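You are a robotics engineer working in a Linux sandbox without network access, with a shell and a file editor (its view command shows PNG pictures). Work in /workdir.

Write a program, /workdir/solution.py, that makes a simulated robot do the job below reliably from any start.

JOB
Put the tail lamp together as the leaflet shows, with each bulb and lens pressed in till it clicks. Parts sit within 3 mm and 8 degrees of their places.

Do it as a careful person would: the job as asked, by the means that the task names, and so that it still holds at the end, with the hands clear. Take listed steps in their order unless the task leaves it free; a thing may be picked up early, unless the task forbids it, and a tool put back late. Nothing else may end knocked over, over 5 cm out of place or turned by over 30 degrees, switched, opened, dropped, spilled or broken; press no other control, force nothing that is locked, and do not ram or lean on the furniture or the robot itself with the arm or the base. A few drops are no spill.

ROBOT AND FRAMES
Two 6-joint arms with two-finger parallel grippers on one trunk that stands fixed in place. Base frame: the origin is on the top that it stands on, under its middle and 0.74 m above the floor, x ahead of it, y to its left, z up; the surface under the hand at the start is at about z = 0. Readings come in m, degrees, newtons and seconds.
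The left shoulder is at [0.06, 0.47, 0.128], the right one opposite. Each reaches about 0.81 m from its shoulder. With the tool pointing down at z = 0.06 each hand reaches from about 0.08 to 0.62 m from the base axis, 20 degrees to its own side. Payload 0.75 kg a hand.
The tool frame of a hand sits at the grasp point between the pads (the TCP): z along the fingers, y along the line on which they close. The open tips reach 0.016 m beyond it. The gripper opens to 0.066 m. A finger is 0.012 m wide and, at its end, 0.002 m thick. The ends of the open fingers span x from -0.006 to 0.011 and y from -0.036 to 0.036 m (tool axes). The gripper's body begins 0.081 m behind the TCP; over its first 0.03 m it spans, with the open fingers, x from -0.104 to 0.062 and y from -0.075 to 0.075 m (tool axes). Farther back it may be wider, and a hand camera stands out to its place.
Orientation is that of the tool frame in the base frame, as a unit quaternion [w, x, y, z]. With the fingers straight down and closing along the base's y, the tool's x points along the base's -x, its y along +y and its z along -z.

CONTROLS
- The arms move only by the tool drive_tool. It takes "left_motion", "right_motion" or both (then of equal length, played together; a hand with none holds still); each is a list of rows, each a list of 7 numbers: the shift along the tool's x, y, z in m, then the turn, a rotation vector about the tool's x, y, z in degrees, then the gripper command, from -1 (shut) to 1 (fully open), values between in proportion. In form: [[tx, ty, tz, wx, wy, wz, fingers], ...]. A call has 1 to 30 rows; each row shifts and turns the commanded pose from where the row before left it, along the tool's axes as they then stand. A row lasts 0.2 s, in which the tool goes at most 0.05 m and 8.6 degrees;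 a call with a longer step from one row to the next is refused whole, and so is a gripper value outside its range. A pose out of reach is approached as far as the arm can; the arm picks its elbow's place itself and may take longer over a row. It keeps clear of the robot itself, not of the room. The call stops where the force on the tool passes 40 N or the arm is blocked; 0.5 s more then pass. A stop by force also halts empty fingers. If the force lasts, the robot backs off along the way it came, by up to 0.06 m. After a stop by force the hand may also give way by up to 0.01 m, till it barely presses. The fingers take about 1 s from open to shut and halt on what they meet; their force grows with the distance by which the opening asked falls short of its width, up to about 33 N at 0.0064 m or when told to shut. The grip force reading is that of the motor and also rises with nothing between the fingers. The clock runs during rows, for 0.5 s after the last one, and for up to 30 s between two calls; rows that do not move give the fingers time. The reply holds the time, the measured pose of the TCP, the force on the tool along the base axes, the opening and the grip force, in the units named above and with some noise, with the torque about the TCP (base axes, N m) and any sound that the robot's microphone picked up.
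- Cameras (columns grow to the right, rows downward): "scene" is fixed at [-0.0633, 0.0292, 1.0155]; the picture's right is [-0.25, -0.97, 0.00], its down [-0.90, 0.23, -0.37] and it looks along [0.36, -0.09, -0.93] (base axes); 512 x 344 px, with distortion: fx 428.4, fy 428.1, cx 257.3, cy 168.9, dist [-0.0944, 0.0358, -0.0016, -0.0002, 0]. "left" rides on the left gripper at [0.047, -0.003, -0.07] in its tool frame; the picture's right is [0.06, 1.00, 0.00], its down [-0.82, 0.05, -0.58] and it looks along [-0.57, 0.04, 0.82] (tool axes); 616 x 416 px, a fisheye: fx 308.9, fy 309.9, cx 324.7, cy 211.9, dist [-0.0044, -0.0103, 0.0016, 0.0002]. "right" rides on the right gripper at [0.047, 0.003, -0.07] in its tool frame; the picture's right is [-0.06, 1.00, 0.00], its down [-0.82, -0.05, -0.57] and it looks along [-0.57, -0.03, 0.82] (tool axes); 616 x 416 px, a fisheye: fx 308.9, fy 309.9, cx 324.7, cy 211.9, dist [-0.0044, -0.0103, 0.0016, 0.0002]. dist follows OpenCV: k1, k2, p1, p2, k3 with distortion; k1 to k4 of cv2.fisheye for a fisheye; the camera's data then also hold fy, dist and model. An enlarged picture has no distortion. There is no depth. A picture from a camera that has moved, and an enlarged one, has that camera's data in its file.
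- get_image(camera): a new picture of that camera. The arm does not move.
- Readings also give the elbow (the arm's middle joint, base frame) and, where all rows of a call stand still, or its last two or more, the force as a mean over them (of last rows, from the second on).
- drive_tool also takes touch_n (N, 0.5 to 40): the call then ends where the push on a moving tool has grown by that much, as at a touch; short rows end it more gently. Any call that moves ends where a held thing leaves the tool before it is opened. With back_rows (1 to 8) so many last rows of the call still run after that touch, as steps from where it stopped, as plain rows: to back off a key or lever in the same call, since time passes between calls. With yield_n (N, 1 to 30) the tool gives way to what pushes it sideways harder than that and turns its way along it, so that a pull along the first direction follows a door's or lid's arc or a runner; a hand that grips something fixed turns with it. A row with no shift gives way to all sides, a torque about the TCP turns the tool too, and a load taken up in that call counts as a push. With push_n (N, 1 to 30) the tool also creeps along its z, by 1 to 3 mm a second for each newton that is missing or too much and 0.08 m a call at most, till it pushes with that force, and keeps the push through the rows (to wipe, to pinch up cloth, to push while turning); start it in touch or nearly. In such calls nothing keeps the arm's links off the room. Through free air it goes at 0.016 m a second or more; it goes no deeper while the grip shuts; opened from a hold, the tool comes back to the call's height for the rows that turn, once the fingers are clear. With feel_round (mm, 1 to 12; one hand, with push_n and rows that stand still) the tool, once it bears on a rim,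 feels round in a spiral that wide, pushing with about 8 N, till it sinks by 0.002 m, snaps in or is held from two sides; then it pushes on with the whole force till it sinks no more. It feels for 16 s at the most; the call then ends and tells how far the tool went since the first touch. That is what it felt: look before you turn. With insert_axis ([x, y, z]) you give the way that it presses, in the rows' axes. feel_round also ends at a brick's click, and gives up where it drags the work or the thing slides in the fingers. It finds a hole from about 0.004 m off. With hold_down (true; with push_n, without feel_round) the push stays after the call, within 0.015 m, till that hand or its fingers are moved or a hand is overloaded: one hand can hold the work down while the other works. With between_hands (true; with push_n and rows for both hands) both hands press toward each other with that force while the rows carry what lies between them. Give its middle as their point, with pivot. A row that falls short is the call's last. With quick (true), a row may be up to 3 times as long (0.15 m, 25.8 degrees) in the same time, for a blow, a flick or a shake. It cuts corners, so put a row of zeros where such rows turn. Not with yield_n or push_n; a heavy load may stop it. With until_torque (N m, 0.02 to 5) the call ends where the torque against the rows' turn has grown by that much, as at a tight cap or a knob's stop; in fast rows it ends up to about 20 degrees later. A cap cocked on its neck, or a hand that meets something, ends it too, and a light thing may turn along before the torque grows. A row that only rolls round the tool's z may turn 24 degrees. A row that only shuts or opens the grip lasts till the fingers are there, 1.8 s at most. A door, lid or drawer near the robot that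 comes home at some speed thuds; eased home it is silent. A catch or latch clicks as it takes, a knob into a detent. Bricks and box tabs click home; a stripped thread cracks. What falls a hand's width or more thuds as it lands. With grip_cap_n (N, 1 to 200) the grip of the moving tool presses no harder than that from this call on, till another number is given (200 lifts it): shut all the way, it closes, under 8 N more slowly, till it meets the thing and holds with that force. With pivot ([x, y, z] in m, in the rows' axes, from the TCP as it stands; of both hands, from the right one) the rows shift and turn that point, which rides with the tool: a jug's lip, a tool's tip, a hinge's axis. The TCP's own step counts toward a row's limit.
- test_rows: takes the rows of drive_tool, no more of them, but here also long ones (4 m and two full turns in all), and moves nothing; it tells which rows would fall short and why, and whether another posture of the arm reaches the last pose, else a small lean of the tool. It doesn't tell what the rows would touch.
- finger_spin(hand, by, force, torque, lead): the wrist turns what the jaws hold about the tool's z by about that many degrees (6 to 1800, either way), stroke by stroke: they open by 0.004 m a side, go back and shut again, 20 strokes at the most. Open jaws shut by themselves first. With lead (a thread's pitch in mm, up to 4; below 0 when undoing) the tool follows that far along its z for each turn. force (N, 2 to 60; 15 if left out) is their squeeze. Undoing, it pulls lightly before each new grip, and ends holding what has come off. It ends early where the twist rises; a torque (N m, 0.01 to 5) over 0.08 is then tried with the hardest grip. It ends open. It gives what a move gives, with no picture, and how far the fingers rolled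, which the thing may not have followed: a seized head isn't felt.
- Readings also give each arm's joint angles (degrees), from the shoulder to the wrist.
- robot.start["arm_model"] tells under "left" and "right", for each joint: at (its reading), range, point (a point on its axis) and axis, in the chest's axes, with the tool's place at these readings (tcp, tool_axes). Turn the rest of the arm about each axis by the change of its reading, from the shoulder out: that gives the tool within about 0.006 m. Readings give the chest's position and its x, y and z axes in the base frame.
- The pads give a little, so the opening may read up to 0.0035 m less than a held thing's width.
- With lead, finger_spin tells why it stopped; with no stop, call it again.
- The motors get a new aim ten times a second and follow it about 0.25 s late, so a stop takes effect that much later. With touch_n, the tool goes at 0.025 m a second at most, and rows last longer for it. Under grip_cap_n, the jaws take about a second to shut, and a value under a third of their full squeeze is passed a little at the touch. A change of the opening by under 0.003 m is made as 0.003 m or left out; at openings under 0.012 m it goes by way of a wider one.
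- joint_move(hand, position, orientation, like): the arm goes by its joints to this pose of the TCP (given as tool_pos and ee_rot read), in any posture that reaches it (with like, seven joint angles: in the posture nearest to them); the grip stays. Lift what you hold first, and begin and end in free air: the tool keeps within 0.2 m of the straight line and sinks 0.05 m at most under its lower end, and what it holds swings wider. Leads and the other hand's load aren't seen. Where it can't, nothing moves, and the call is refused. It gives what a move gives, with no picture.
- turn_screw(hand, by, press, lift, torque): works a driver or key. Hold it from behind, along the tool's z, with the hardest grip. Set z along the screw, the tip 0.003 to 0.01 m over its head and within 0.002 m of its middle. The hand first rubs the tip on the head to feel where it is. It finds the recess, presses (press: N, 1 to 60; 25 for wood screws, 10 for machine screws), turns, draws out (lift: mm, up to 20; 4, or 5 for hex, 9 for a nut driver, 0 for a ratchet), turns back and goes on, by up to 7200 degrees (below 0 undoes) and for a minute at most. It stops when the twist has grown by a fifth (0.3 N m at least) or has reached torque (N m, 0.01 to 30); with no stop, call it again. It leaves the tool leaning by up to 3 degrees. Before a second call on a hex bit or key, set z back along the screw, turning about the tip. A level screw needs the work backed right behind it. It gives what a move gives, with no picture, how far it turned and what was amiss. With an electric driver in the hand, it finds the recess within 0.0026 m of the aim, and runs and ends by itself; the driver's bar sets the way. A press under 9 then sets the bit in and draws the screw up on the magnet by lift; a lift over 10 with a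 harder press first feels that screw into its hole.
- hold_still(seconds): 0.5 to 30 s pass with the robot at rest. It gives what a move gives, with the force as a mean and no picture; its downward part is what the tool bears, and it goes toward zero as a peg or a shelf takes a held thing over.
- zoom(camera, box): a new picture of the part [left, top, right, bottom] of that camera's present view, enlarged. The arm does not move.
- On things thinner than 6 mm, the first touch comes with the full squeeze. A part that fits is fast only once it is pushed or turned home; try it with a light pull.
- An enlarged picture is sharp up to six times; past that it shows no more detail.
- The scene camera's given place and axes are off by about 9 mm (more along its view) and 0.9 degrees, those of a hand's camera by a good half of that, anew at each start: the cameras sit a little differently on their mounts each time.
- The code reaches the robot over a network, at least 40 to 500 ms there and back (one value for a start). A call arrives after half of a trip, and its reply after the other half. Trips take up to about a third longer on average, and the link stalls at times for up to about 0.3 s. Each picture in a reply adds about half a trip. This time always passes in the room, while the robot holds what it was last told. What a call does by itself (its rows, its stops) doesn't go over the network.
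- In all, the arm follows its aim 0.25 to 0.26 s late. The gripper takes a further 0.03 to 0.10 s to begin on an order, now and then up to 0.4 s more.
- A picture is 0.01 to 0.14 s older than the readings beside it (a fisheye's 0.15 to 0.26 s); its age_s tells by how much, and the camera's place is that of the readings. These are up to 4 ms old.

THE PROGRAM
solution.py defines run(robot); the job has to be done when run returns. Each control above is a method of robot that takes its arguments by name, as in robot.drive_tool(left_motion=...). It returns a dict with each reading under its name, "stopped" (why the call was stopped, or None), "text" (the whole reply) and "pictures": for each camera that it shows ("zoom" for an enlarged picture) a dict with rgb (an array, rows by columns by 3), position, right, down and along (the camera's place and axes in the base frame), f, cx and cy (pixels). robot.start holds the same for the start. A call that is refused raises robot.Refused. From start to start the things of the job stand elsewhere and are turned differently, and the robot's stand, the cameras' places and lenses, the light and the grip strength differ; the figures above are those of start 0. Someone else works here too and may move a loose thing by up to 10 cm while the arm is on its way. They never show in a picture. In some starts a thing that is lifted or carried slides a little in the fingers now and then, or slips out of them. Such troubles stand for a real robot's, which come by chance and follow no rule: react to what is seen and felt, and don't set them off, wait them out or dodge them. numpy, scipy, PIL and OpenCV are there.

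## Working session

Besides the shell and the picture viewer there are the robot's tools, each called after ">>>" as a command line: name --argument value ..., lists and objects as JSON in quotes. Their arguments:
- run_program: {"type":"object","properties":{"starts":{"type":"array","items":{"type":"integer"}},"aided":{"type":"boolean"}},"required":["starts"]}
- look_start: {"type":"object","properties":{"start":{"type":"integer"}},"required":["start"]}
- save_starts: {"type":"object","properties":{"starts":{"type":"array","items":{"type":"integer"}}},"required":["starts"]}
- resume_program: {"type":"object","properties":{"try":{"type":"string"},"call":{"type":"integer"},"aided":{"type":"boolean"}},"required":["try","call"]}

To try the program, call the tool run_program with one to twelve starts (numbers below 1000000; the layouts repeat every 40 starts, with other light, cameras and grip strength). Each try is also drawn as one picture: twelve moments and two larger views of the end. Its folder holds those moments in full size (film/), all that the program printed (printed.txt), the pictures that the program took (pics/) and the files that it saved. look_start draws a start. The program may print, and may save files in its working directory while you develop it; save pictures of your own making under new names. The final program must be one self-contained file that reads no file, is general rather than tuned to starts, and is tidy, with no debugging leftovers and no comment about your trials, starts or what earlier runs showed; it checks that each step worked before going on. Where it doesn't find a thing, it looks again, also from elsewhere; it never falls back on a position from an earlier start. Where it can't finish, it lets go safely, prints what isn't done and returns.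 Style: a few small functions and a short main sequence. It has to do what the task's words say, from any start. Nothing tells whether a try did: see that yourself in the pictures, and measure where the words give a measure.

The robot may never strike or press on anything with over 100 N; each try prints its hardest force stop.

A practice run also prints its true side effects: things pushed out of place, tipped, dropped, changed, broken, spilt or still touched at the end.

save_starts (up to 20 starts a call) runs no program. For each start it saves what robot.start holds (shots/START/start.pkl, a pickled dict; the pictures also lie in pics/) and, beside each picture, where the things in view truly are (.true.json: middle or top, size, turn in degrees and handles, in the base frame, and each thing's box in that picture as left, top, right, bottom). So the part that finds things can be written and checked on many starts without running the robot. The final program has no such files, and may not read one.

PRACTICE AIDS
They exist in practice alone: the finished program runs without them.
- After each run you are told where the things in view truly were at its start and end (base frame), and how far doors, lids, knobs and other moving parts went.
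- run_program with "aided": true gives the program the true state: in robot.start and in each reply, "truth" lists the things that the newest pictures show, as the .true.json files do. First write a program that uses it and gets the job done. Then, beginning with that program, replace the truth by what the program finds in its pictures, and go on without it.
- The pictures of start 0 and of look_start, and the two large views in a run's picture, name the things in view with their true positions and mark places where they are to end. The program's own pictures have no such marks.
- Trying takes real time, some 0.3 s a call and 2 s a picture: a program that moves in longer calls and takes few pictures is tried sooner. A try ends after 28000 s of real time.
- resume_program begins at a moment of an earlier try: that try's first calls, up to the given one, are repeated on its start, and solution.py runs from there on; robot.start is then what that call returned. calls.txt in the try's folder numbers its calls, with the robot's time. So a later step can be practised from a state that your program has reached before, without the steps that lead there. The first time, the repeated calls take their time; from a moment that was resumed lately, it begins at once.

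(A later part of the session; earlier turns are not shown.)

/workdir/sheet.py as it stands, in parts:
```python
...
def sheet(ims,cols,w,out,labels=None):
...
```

View /workdir/v/chk_end.png

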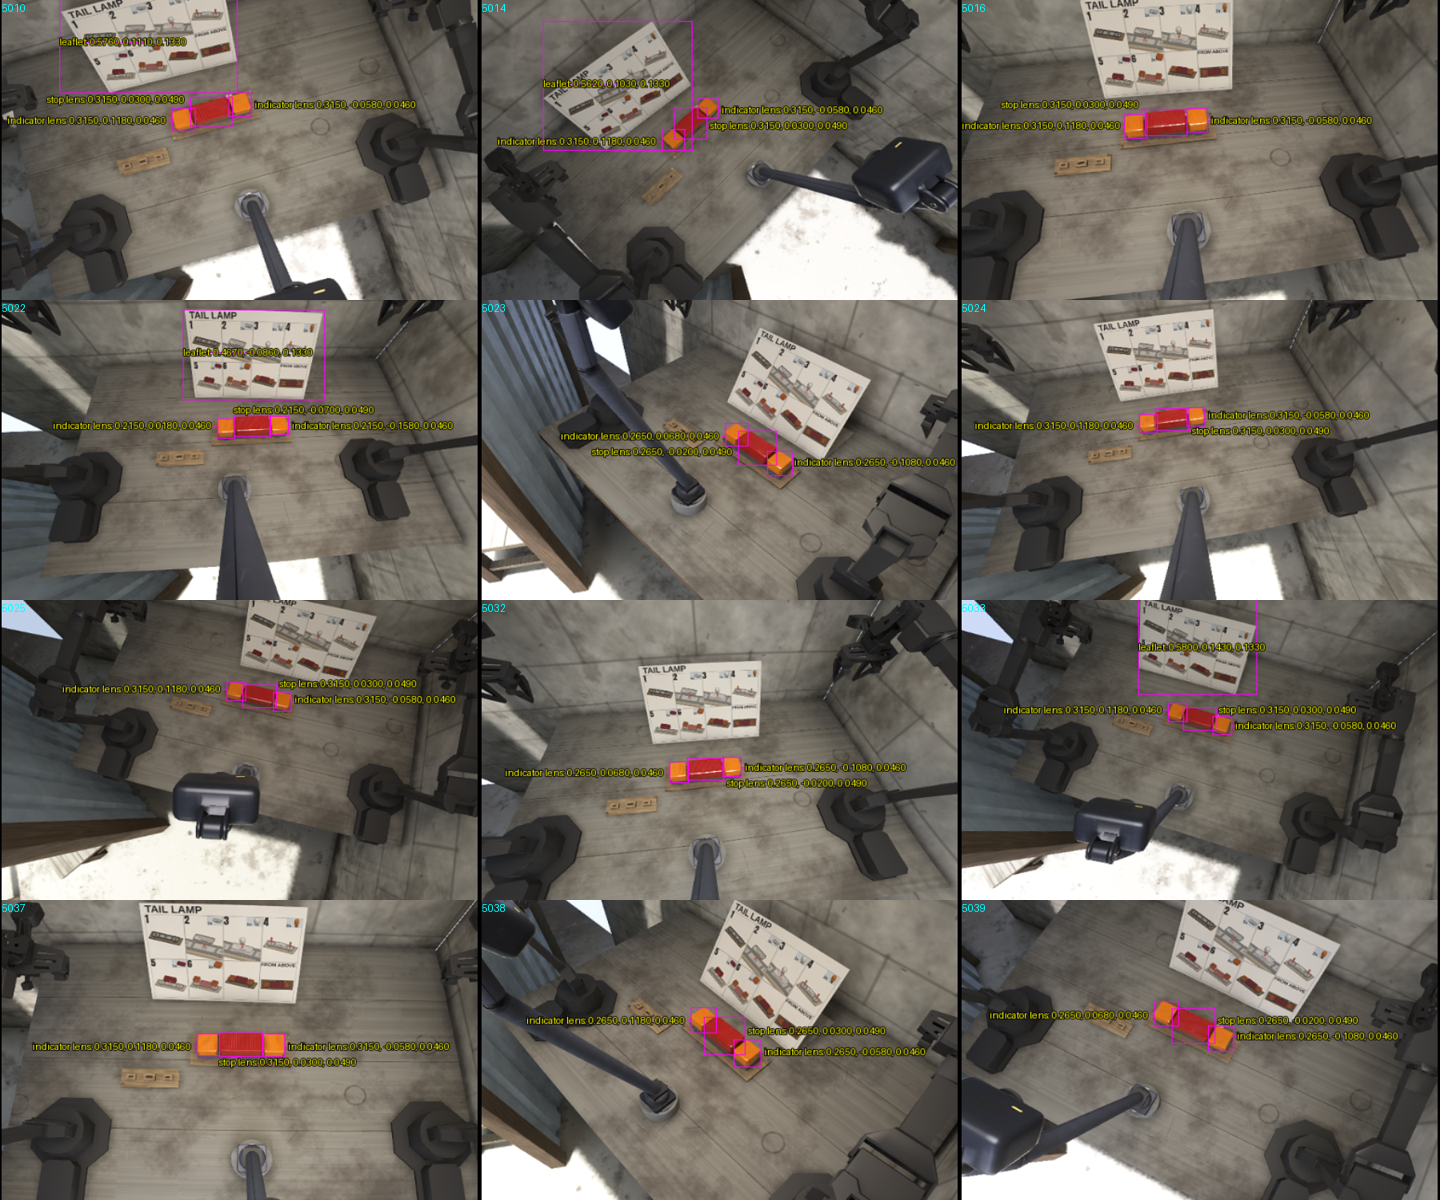

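View /workdir/v/chk_5037.png

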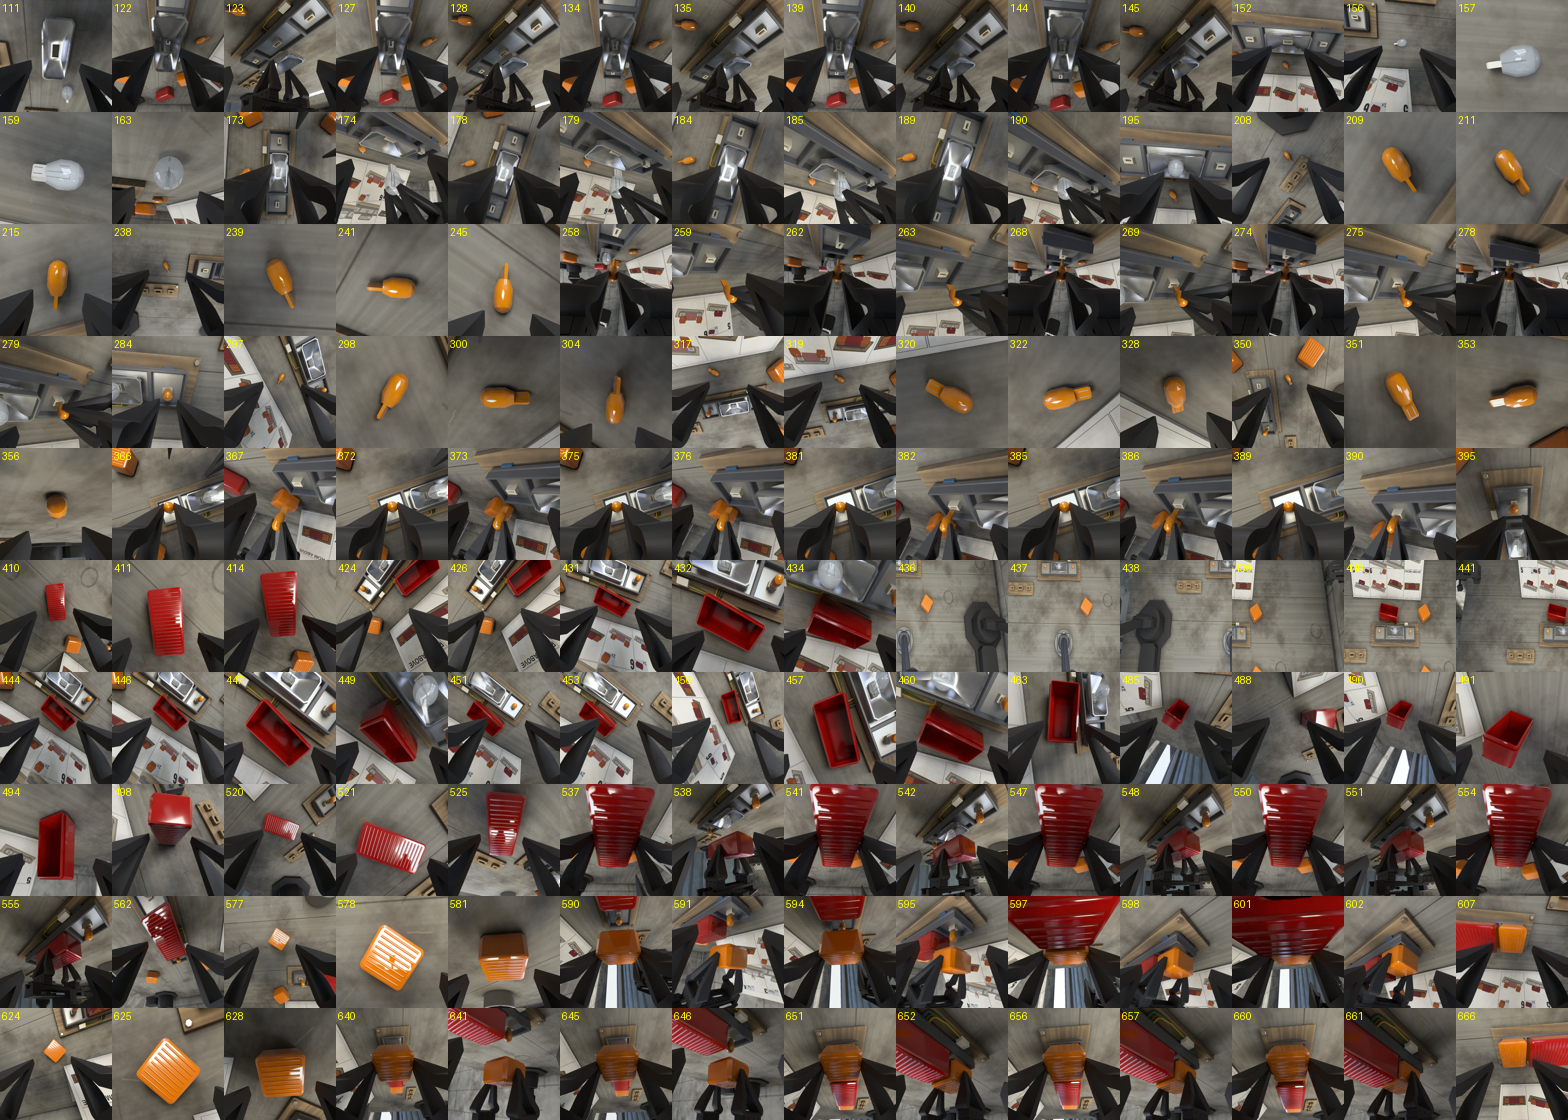

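```bash
cd /workdir && cat > t115.py <<'E'
import glob,os,json
import numpy as np
from PIL import Image, ImageDraw
for s in '5010 5014 5016 5022 5024 5025 5033 5023 5032 5038 5039'.split():
    fs=sorted(glob.glob(f'runs/048_start{s}/pics/*zoom.png'),key=lambda f:int(os.path.basename(f).split('_')[0]))
    fs=[f for f in fs if int(os.path.basename(f).split('_')[0])>=85]
    if s in ('5023','5032','5038','5039'): fs=fs[:-72]
    W=104; n=15; sheet=Image.new('RGB',(W*n,W*((len(fs)+n-1)//n)))
    for i,f in enumerate(fs):
        im=Image.open(f).convert('RGB').resize((W,W)); ImageDraw.Draw(im).text((2,2),(s+' ' if i==0 else '')+os.path.basename(f)[:3],fill='yellow')
        sheet.paste(im,(i%n*W,i//n*W))
    sheet.save(f'v/all_{s}.png')
def stack(ss,name):
    ims=[Image.open(f'v/all_{s}.png') for s in ss]
    sh=Image.new('RGB',(ims[0].width,sum(i.height+12 for i in ims)),'white'); y=0
    for i in ims: sh.paste(i,(0,y)); y+=i.height+12
    sh.save(f'v/{name}.png'); print(name,sh.size)
stack(['5010','5014'],'s1'); stack(['5016','5022'],'s2'); stack(['5024','5025'],'s3'); stack(['5033'],'s4'); stack(['5023','5032','5038','5039'],'s5')
E
python3 t115.py; sed -n 275,300p runs/048_start5037/calls.txt
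```

```text
s1 (1560, 1896)
s2 (1560, 1688)
s3 (1560, 1896)
s4 (1560, 844)
s5 (1560, 1504)
275 749.3 s drive_tool
276 749.5 s zoom
277 751.8 s drive_tool
278 752.0 s zoom
279 752.7 s zoom
280 757.5 s drive_tool
281 757.7 s zoom
282 767.5 s drive_tool
283 768.4 s joint_move
284 773.0 s drive_tool
285 774.5 s drive_tool
286 774.6 s zoom
287 777.9 s drive_tool
288 780.2 s drive_tool
289 782.5 s drive_tool
290 784.8 s drive_tool
291 786.1 s drive_tool
292 788.6 s drive_tool
293 793.6 s drive_tool
294 795.9 s drive_tool
295 797.8 s drive_tool
296 799.5 s drive_tool
297 801.6 s drive_tool
298 803.3 s drive_tool
299 805.3 s drive_tool
300 807.2 s drive_tool
```

View /workdir/v/s1.png

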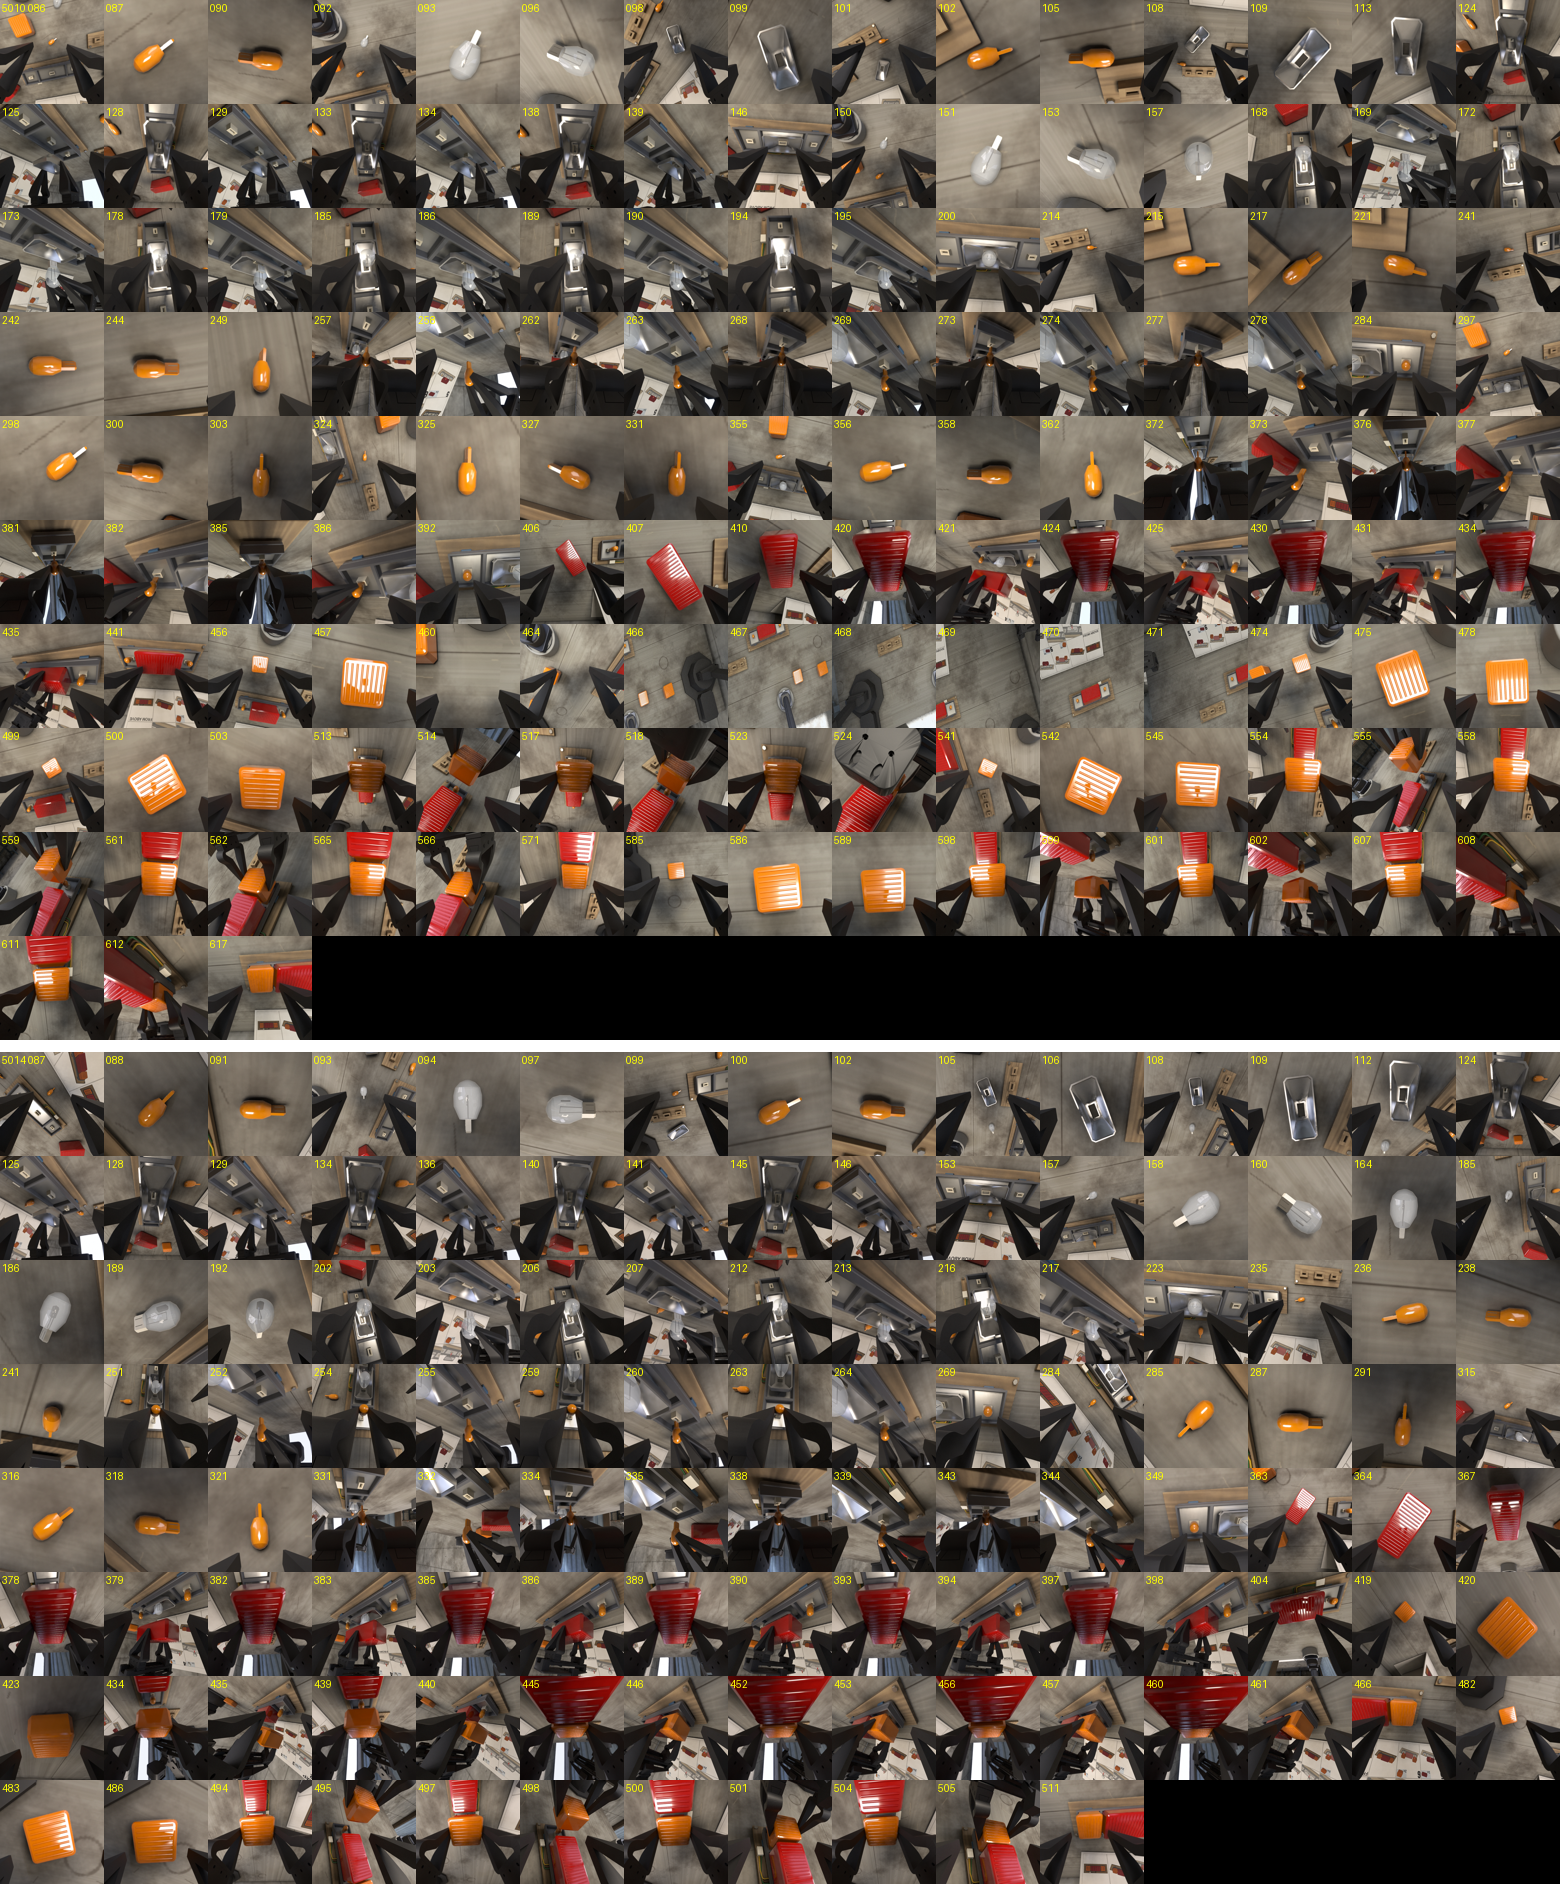

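View /workdir/v/s2.png

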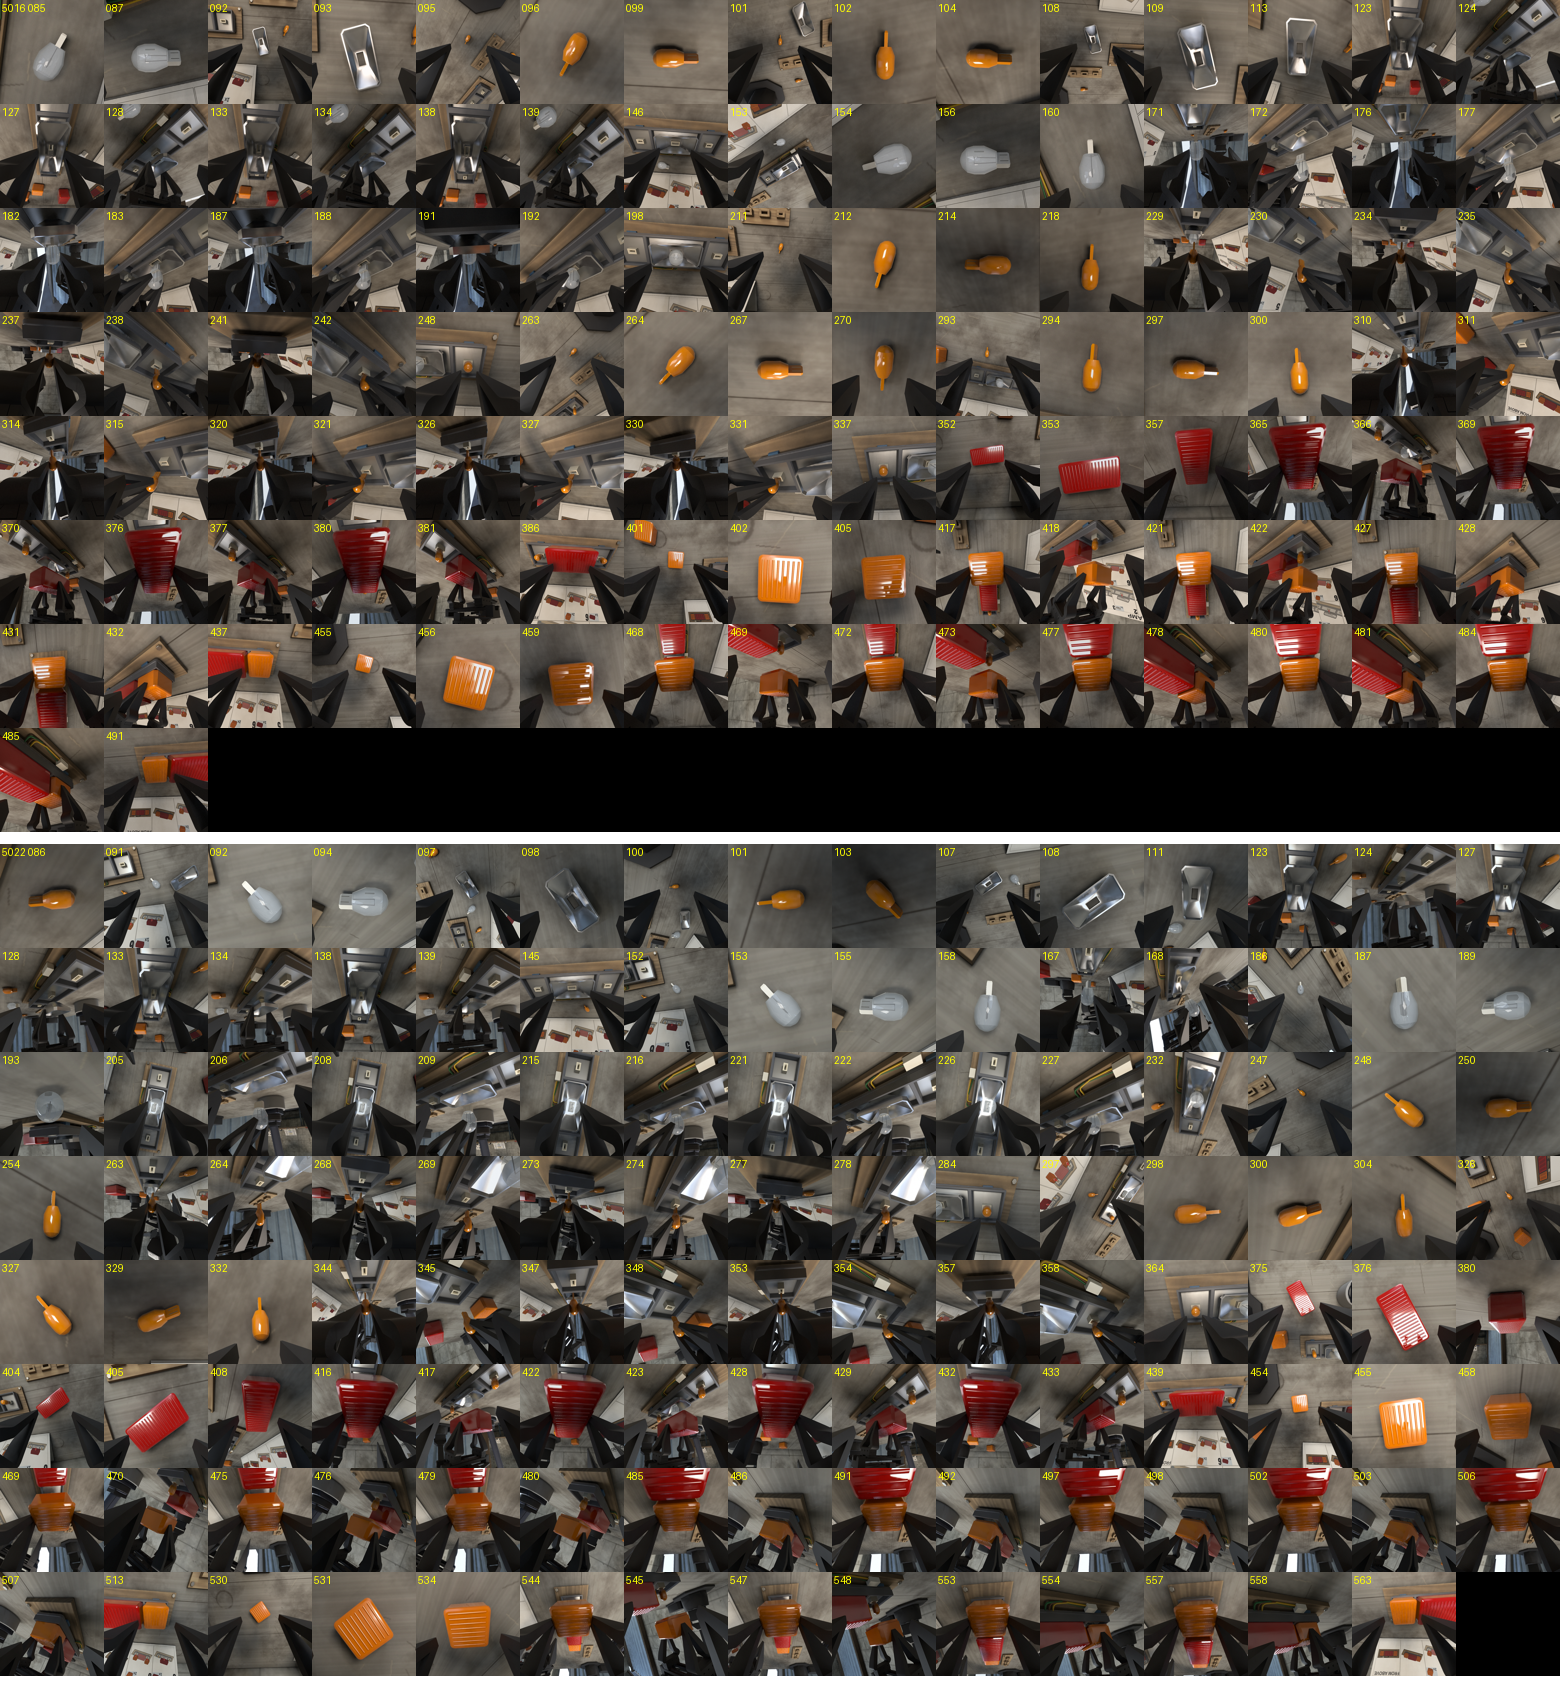

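View /workdir/v/s3.png

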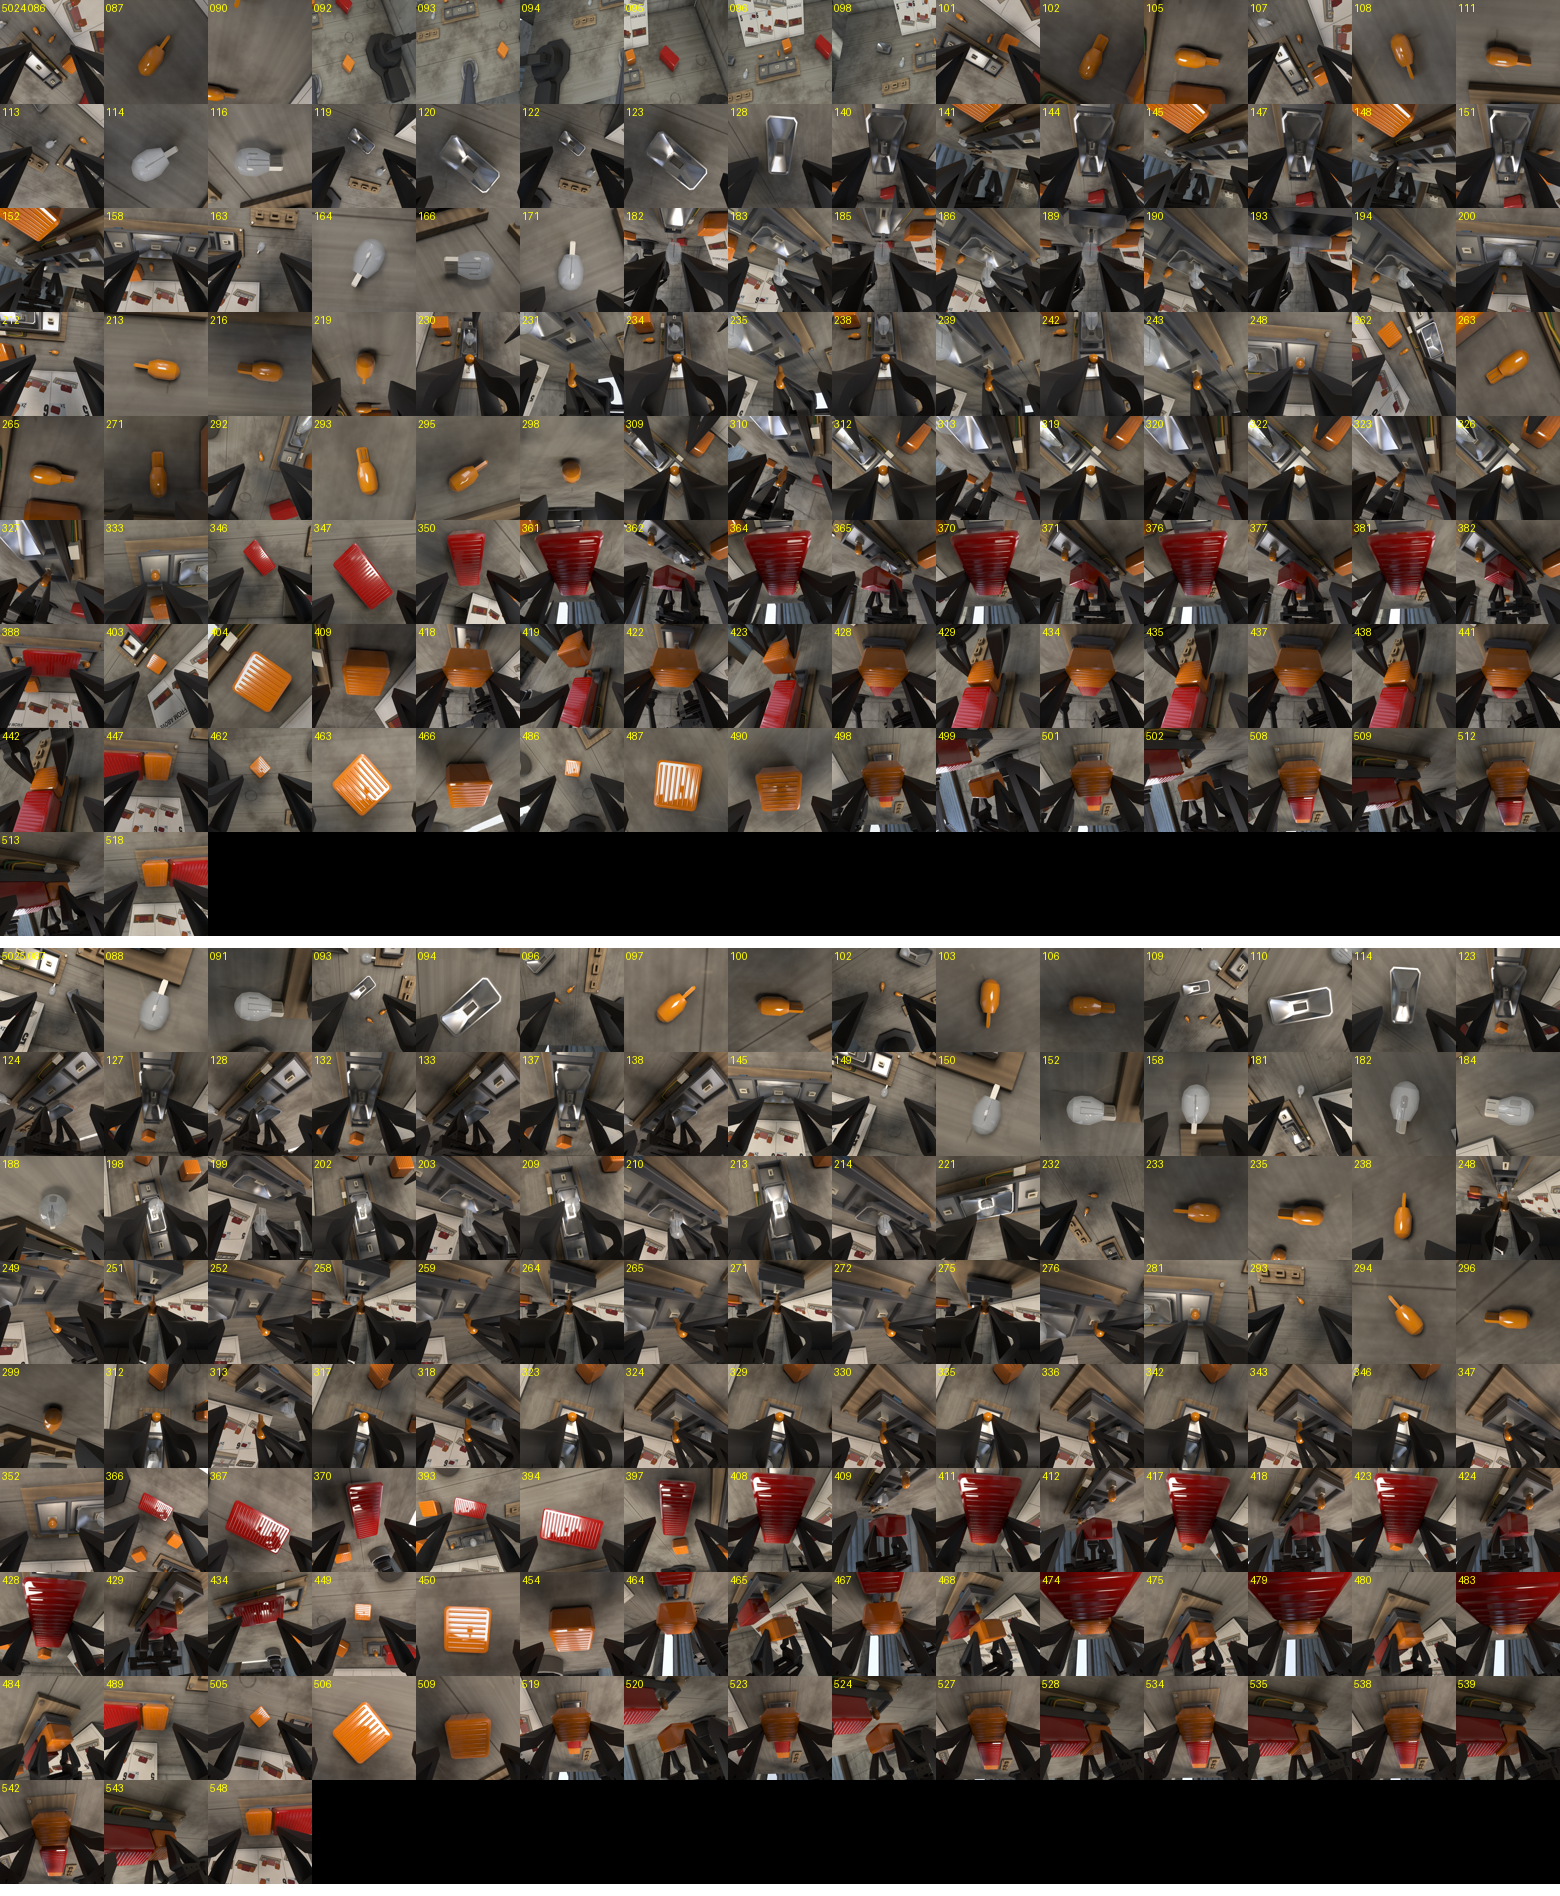

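View /workdir/v/s4.png

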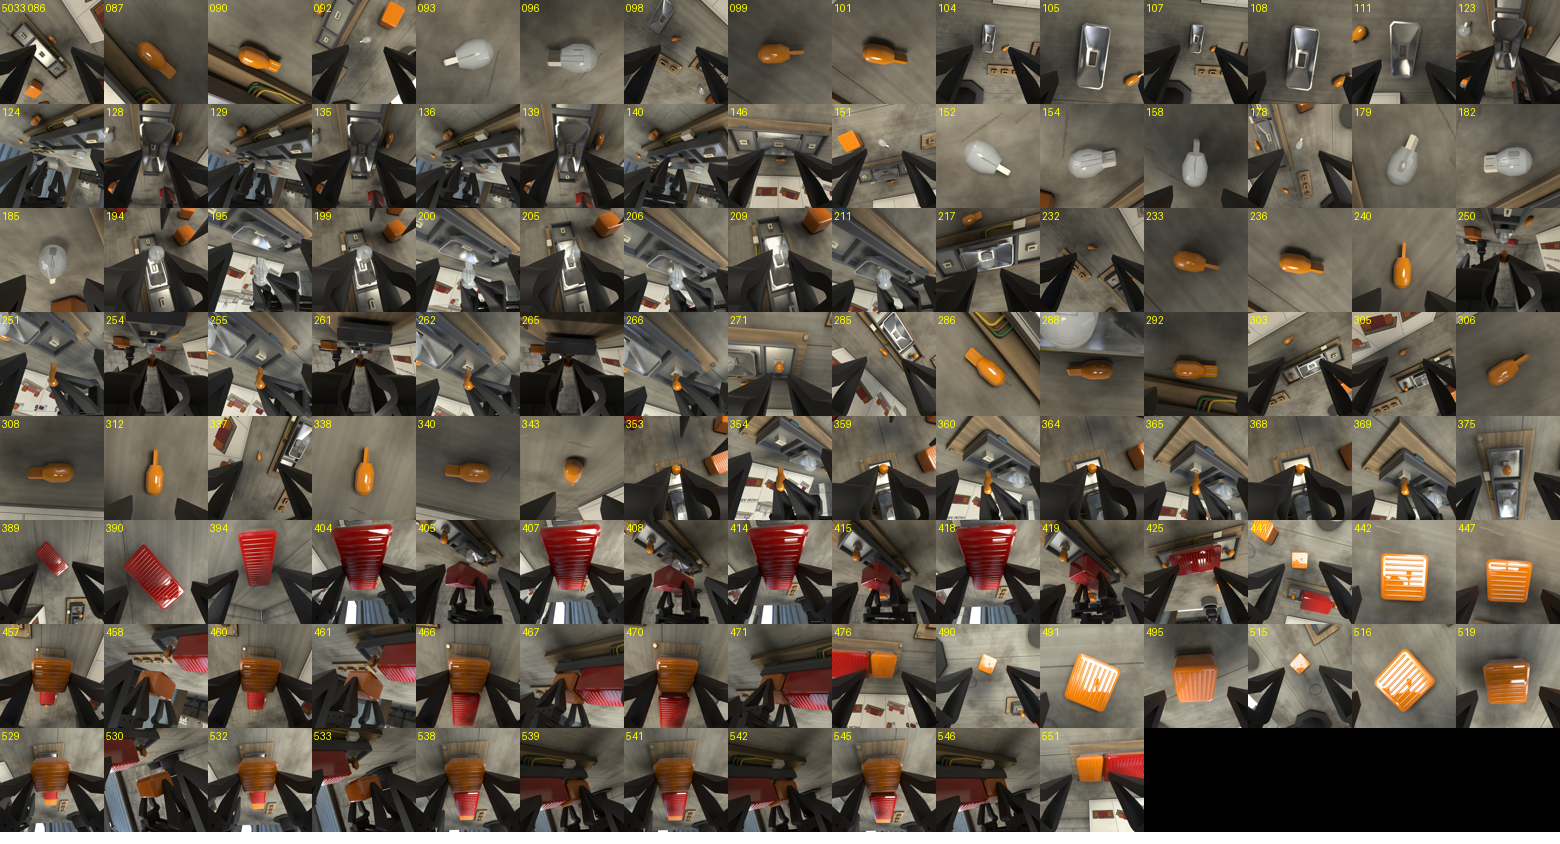

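View /workdir/v/s5.png

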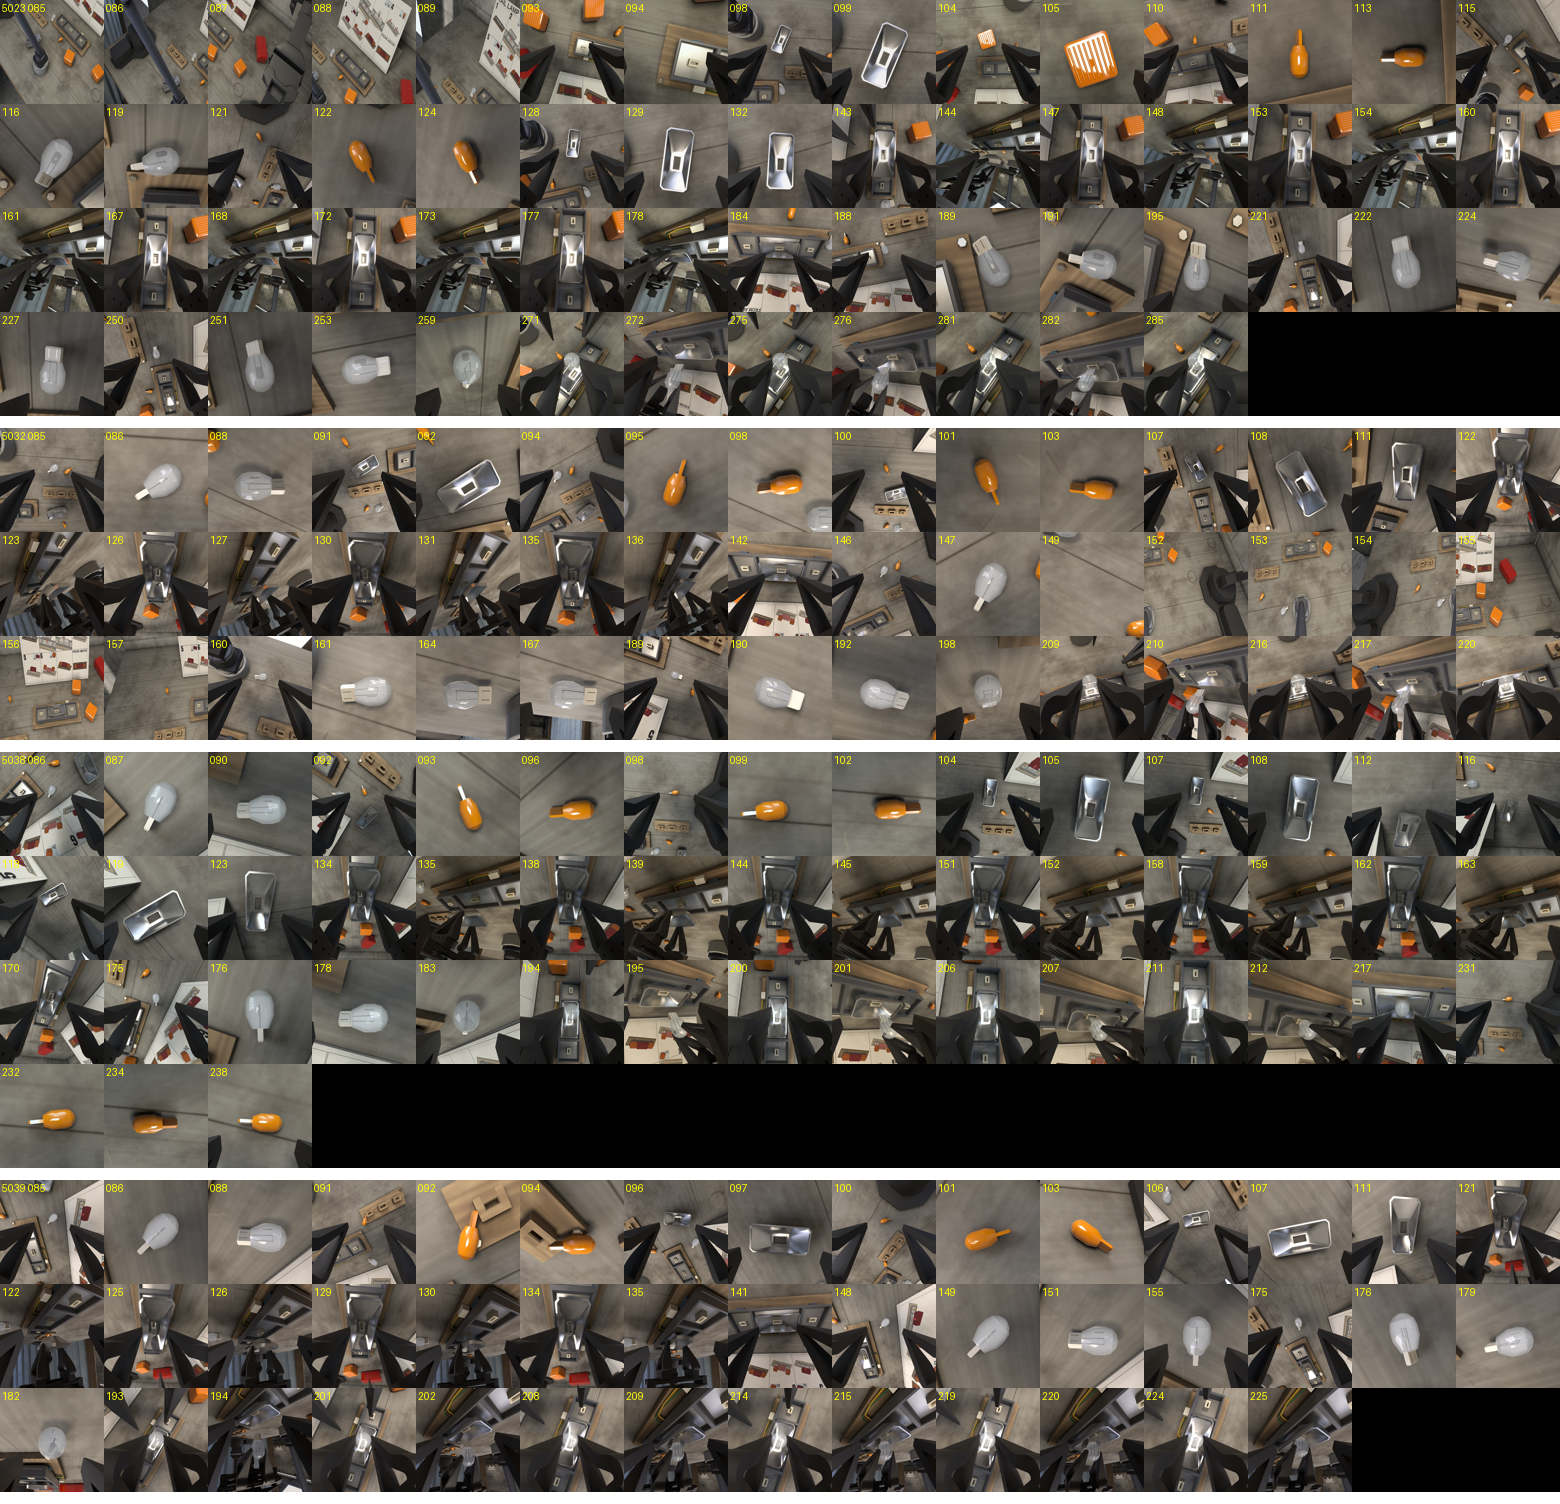

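```bash
cd /workdir && cat > t116.py <<'E'
import glob,os
from PIL import Image, ImageDraw
sheet=Image.new('RGB',(300*5,300*3))
for r,(s,ns) in enumerate((('5033',(285,292,303,305,306)),('5037',(297,304,317,319,320)),('5037',(410,414,424,431,432)))):
    fs=sorted(glob.glob(f'runs/048_start{s}/pics/*zoom.png'),key=lambda f:int(os.path.basename(f).split('_')[0]))
    idx=[int(os.path.basename(f).split('_')[0]) for f in fs]
    calls=[l.split() for l in open(f'runs/048_start{s}/calls.txt')]
    zs=[i for i,c in enumerate(calls) if c[3]=='zoom']
    a,b=zs[idx.index(ns[1])],zs[idx.index(ns[2])]
    print(s,len(zs),len(idx),[(c[1],c[3][:5]) for c in calls[a:b+1]])
    for k,n in enumerate(ns):
        im=Image.open(fs[idx.index(n)]).convert('RGB').resize((300,300)); ImageDraw.Draw(im).text((2,2),f'{s} {n}',fill='yellow'); sheet.paste(im,(k*300,r*300))
sheet.save('v/chk_drop.png')
E
python3 t116.py; cmp solution.py runs/048_start5016/solution.py && echo "solution.py is the tested file"
```

```text
5033 144 144 [('721.1', 'zoom'), ('724.5', 'drive'), ('726.8', 'drive'), ('729.1', 'drive'), ('731.4', 'drive'), ('733.9', 'drive'), ('735.4', 'drive'), ('737.9', 'drive'), ('740.0', 'drive'), ('741.3', 'drive'), ('743.9', 'drive'), ('744.1', 'zoom')]
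5037 181 181 [('722.6', 'zoom'), ('725.9', 'drive'), ('728.3', 'drive'), ('730.6', 'drive'), ('732.9', 'drive'), ('735.2', 'drive'), ('737.8', 'drive'), ('739.5', 'drive'), ('740.6', 'drive'), ('742.9', 'drive'), ('745.0', 'drive'), ('746.5', 'drive'), ('749.3', 'drive'), ('749.5', 'zoom')]
5037 181 181 [('958.9', 'zoom'), ('962.1', 'drive'), ('964.4', 'drive'), ('966.8', 'drive'), ('968.4', 'drive'), ('970.7', 'drive'), ('977.3', 'drive'), ('979.0', 'drive'), ('980.0', 'joint'), ('984.0', 'drive'), ('984.2', 'zoom')]
solution.py is the tested file
```

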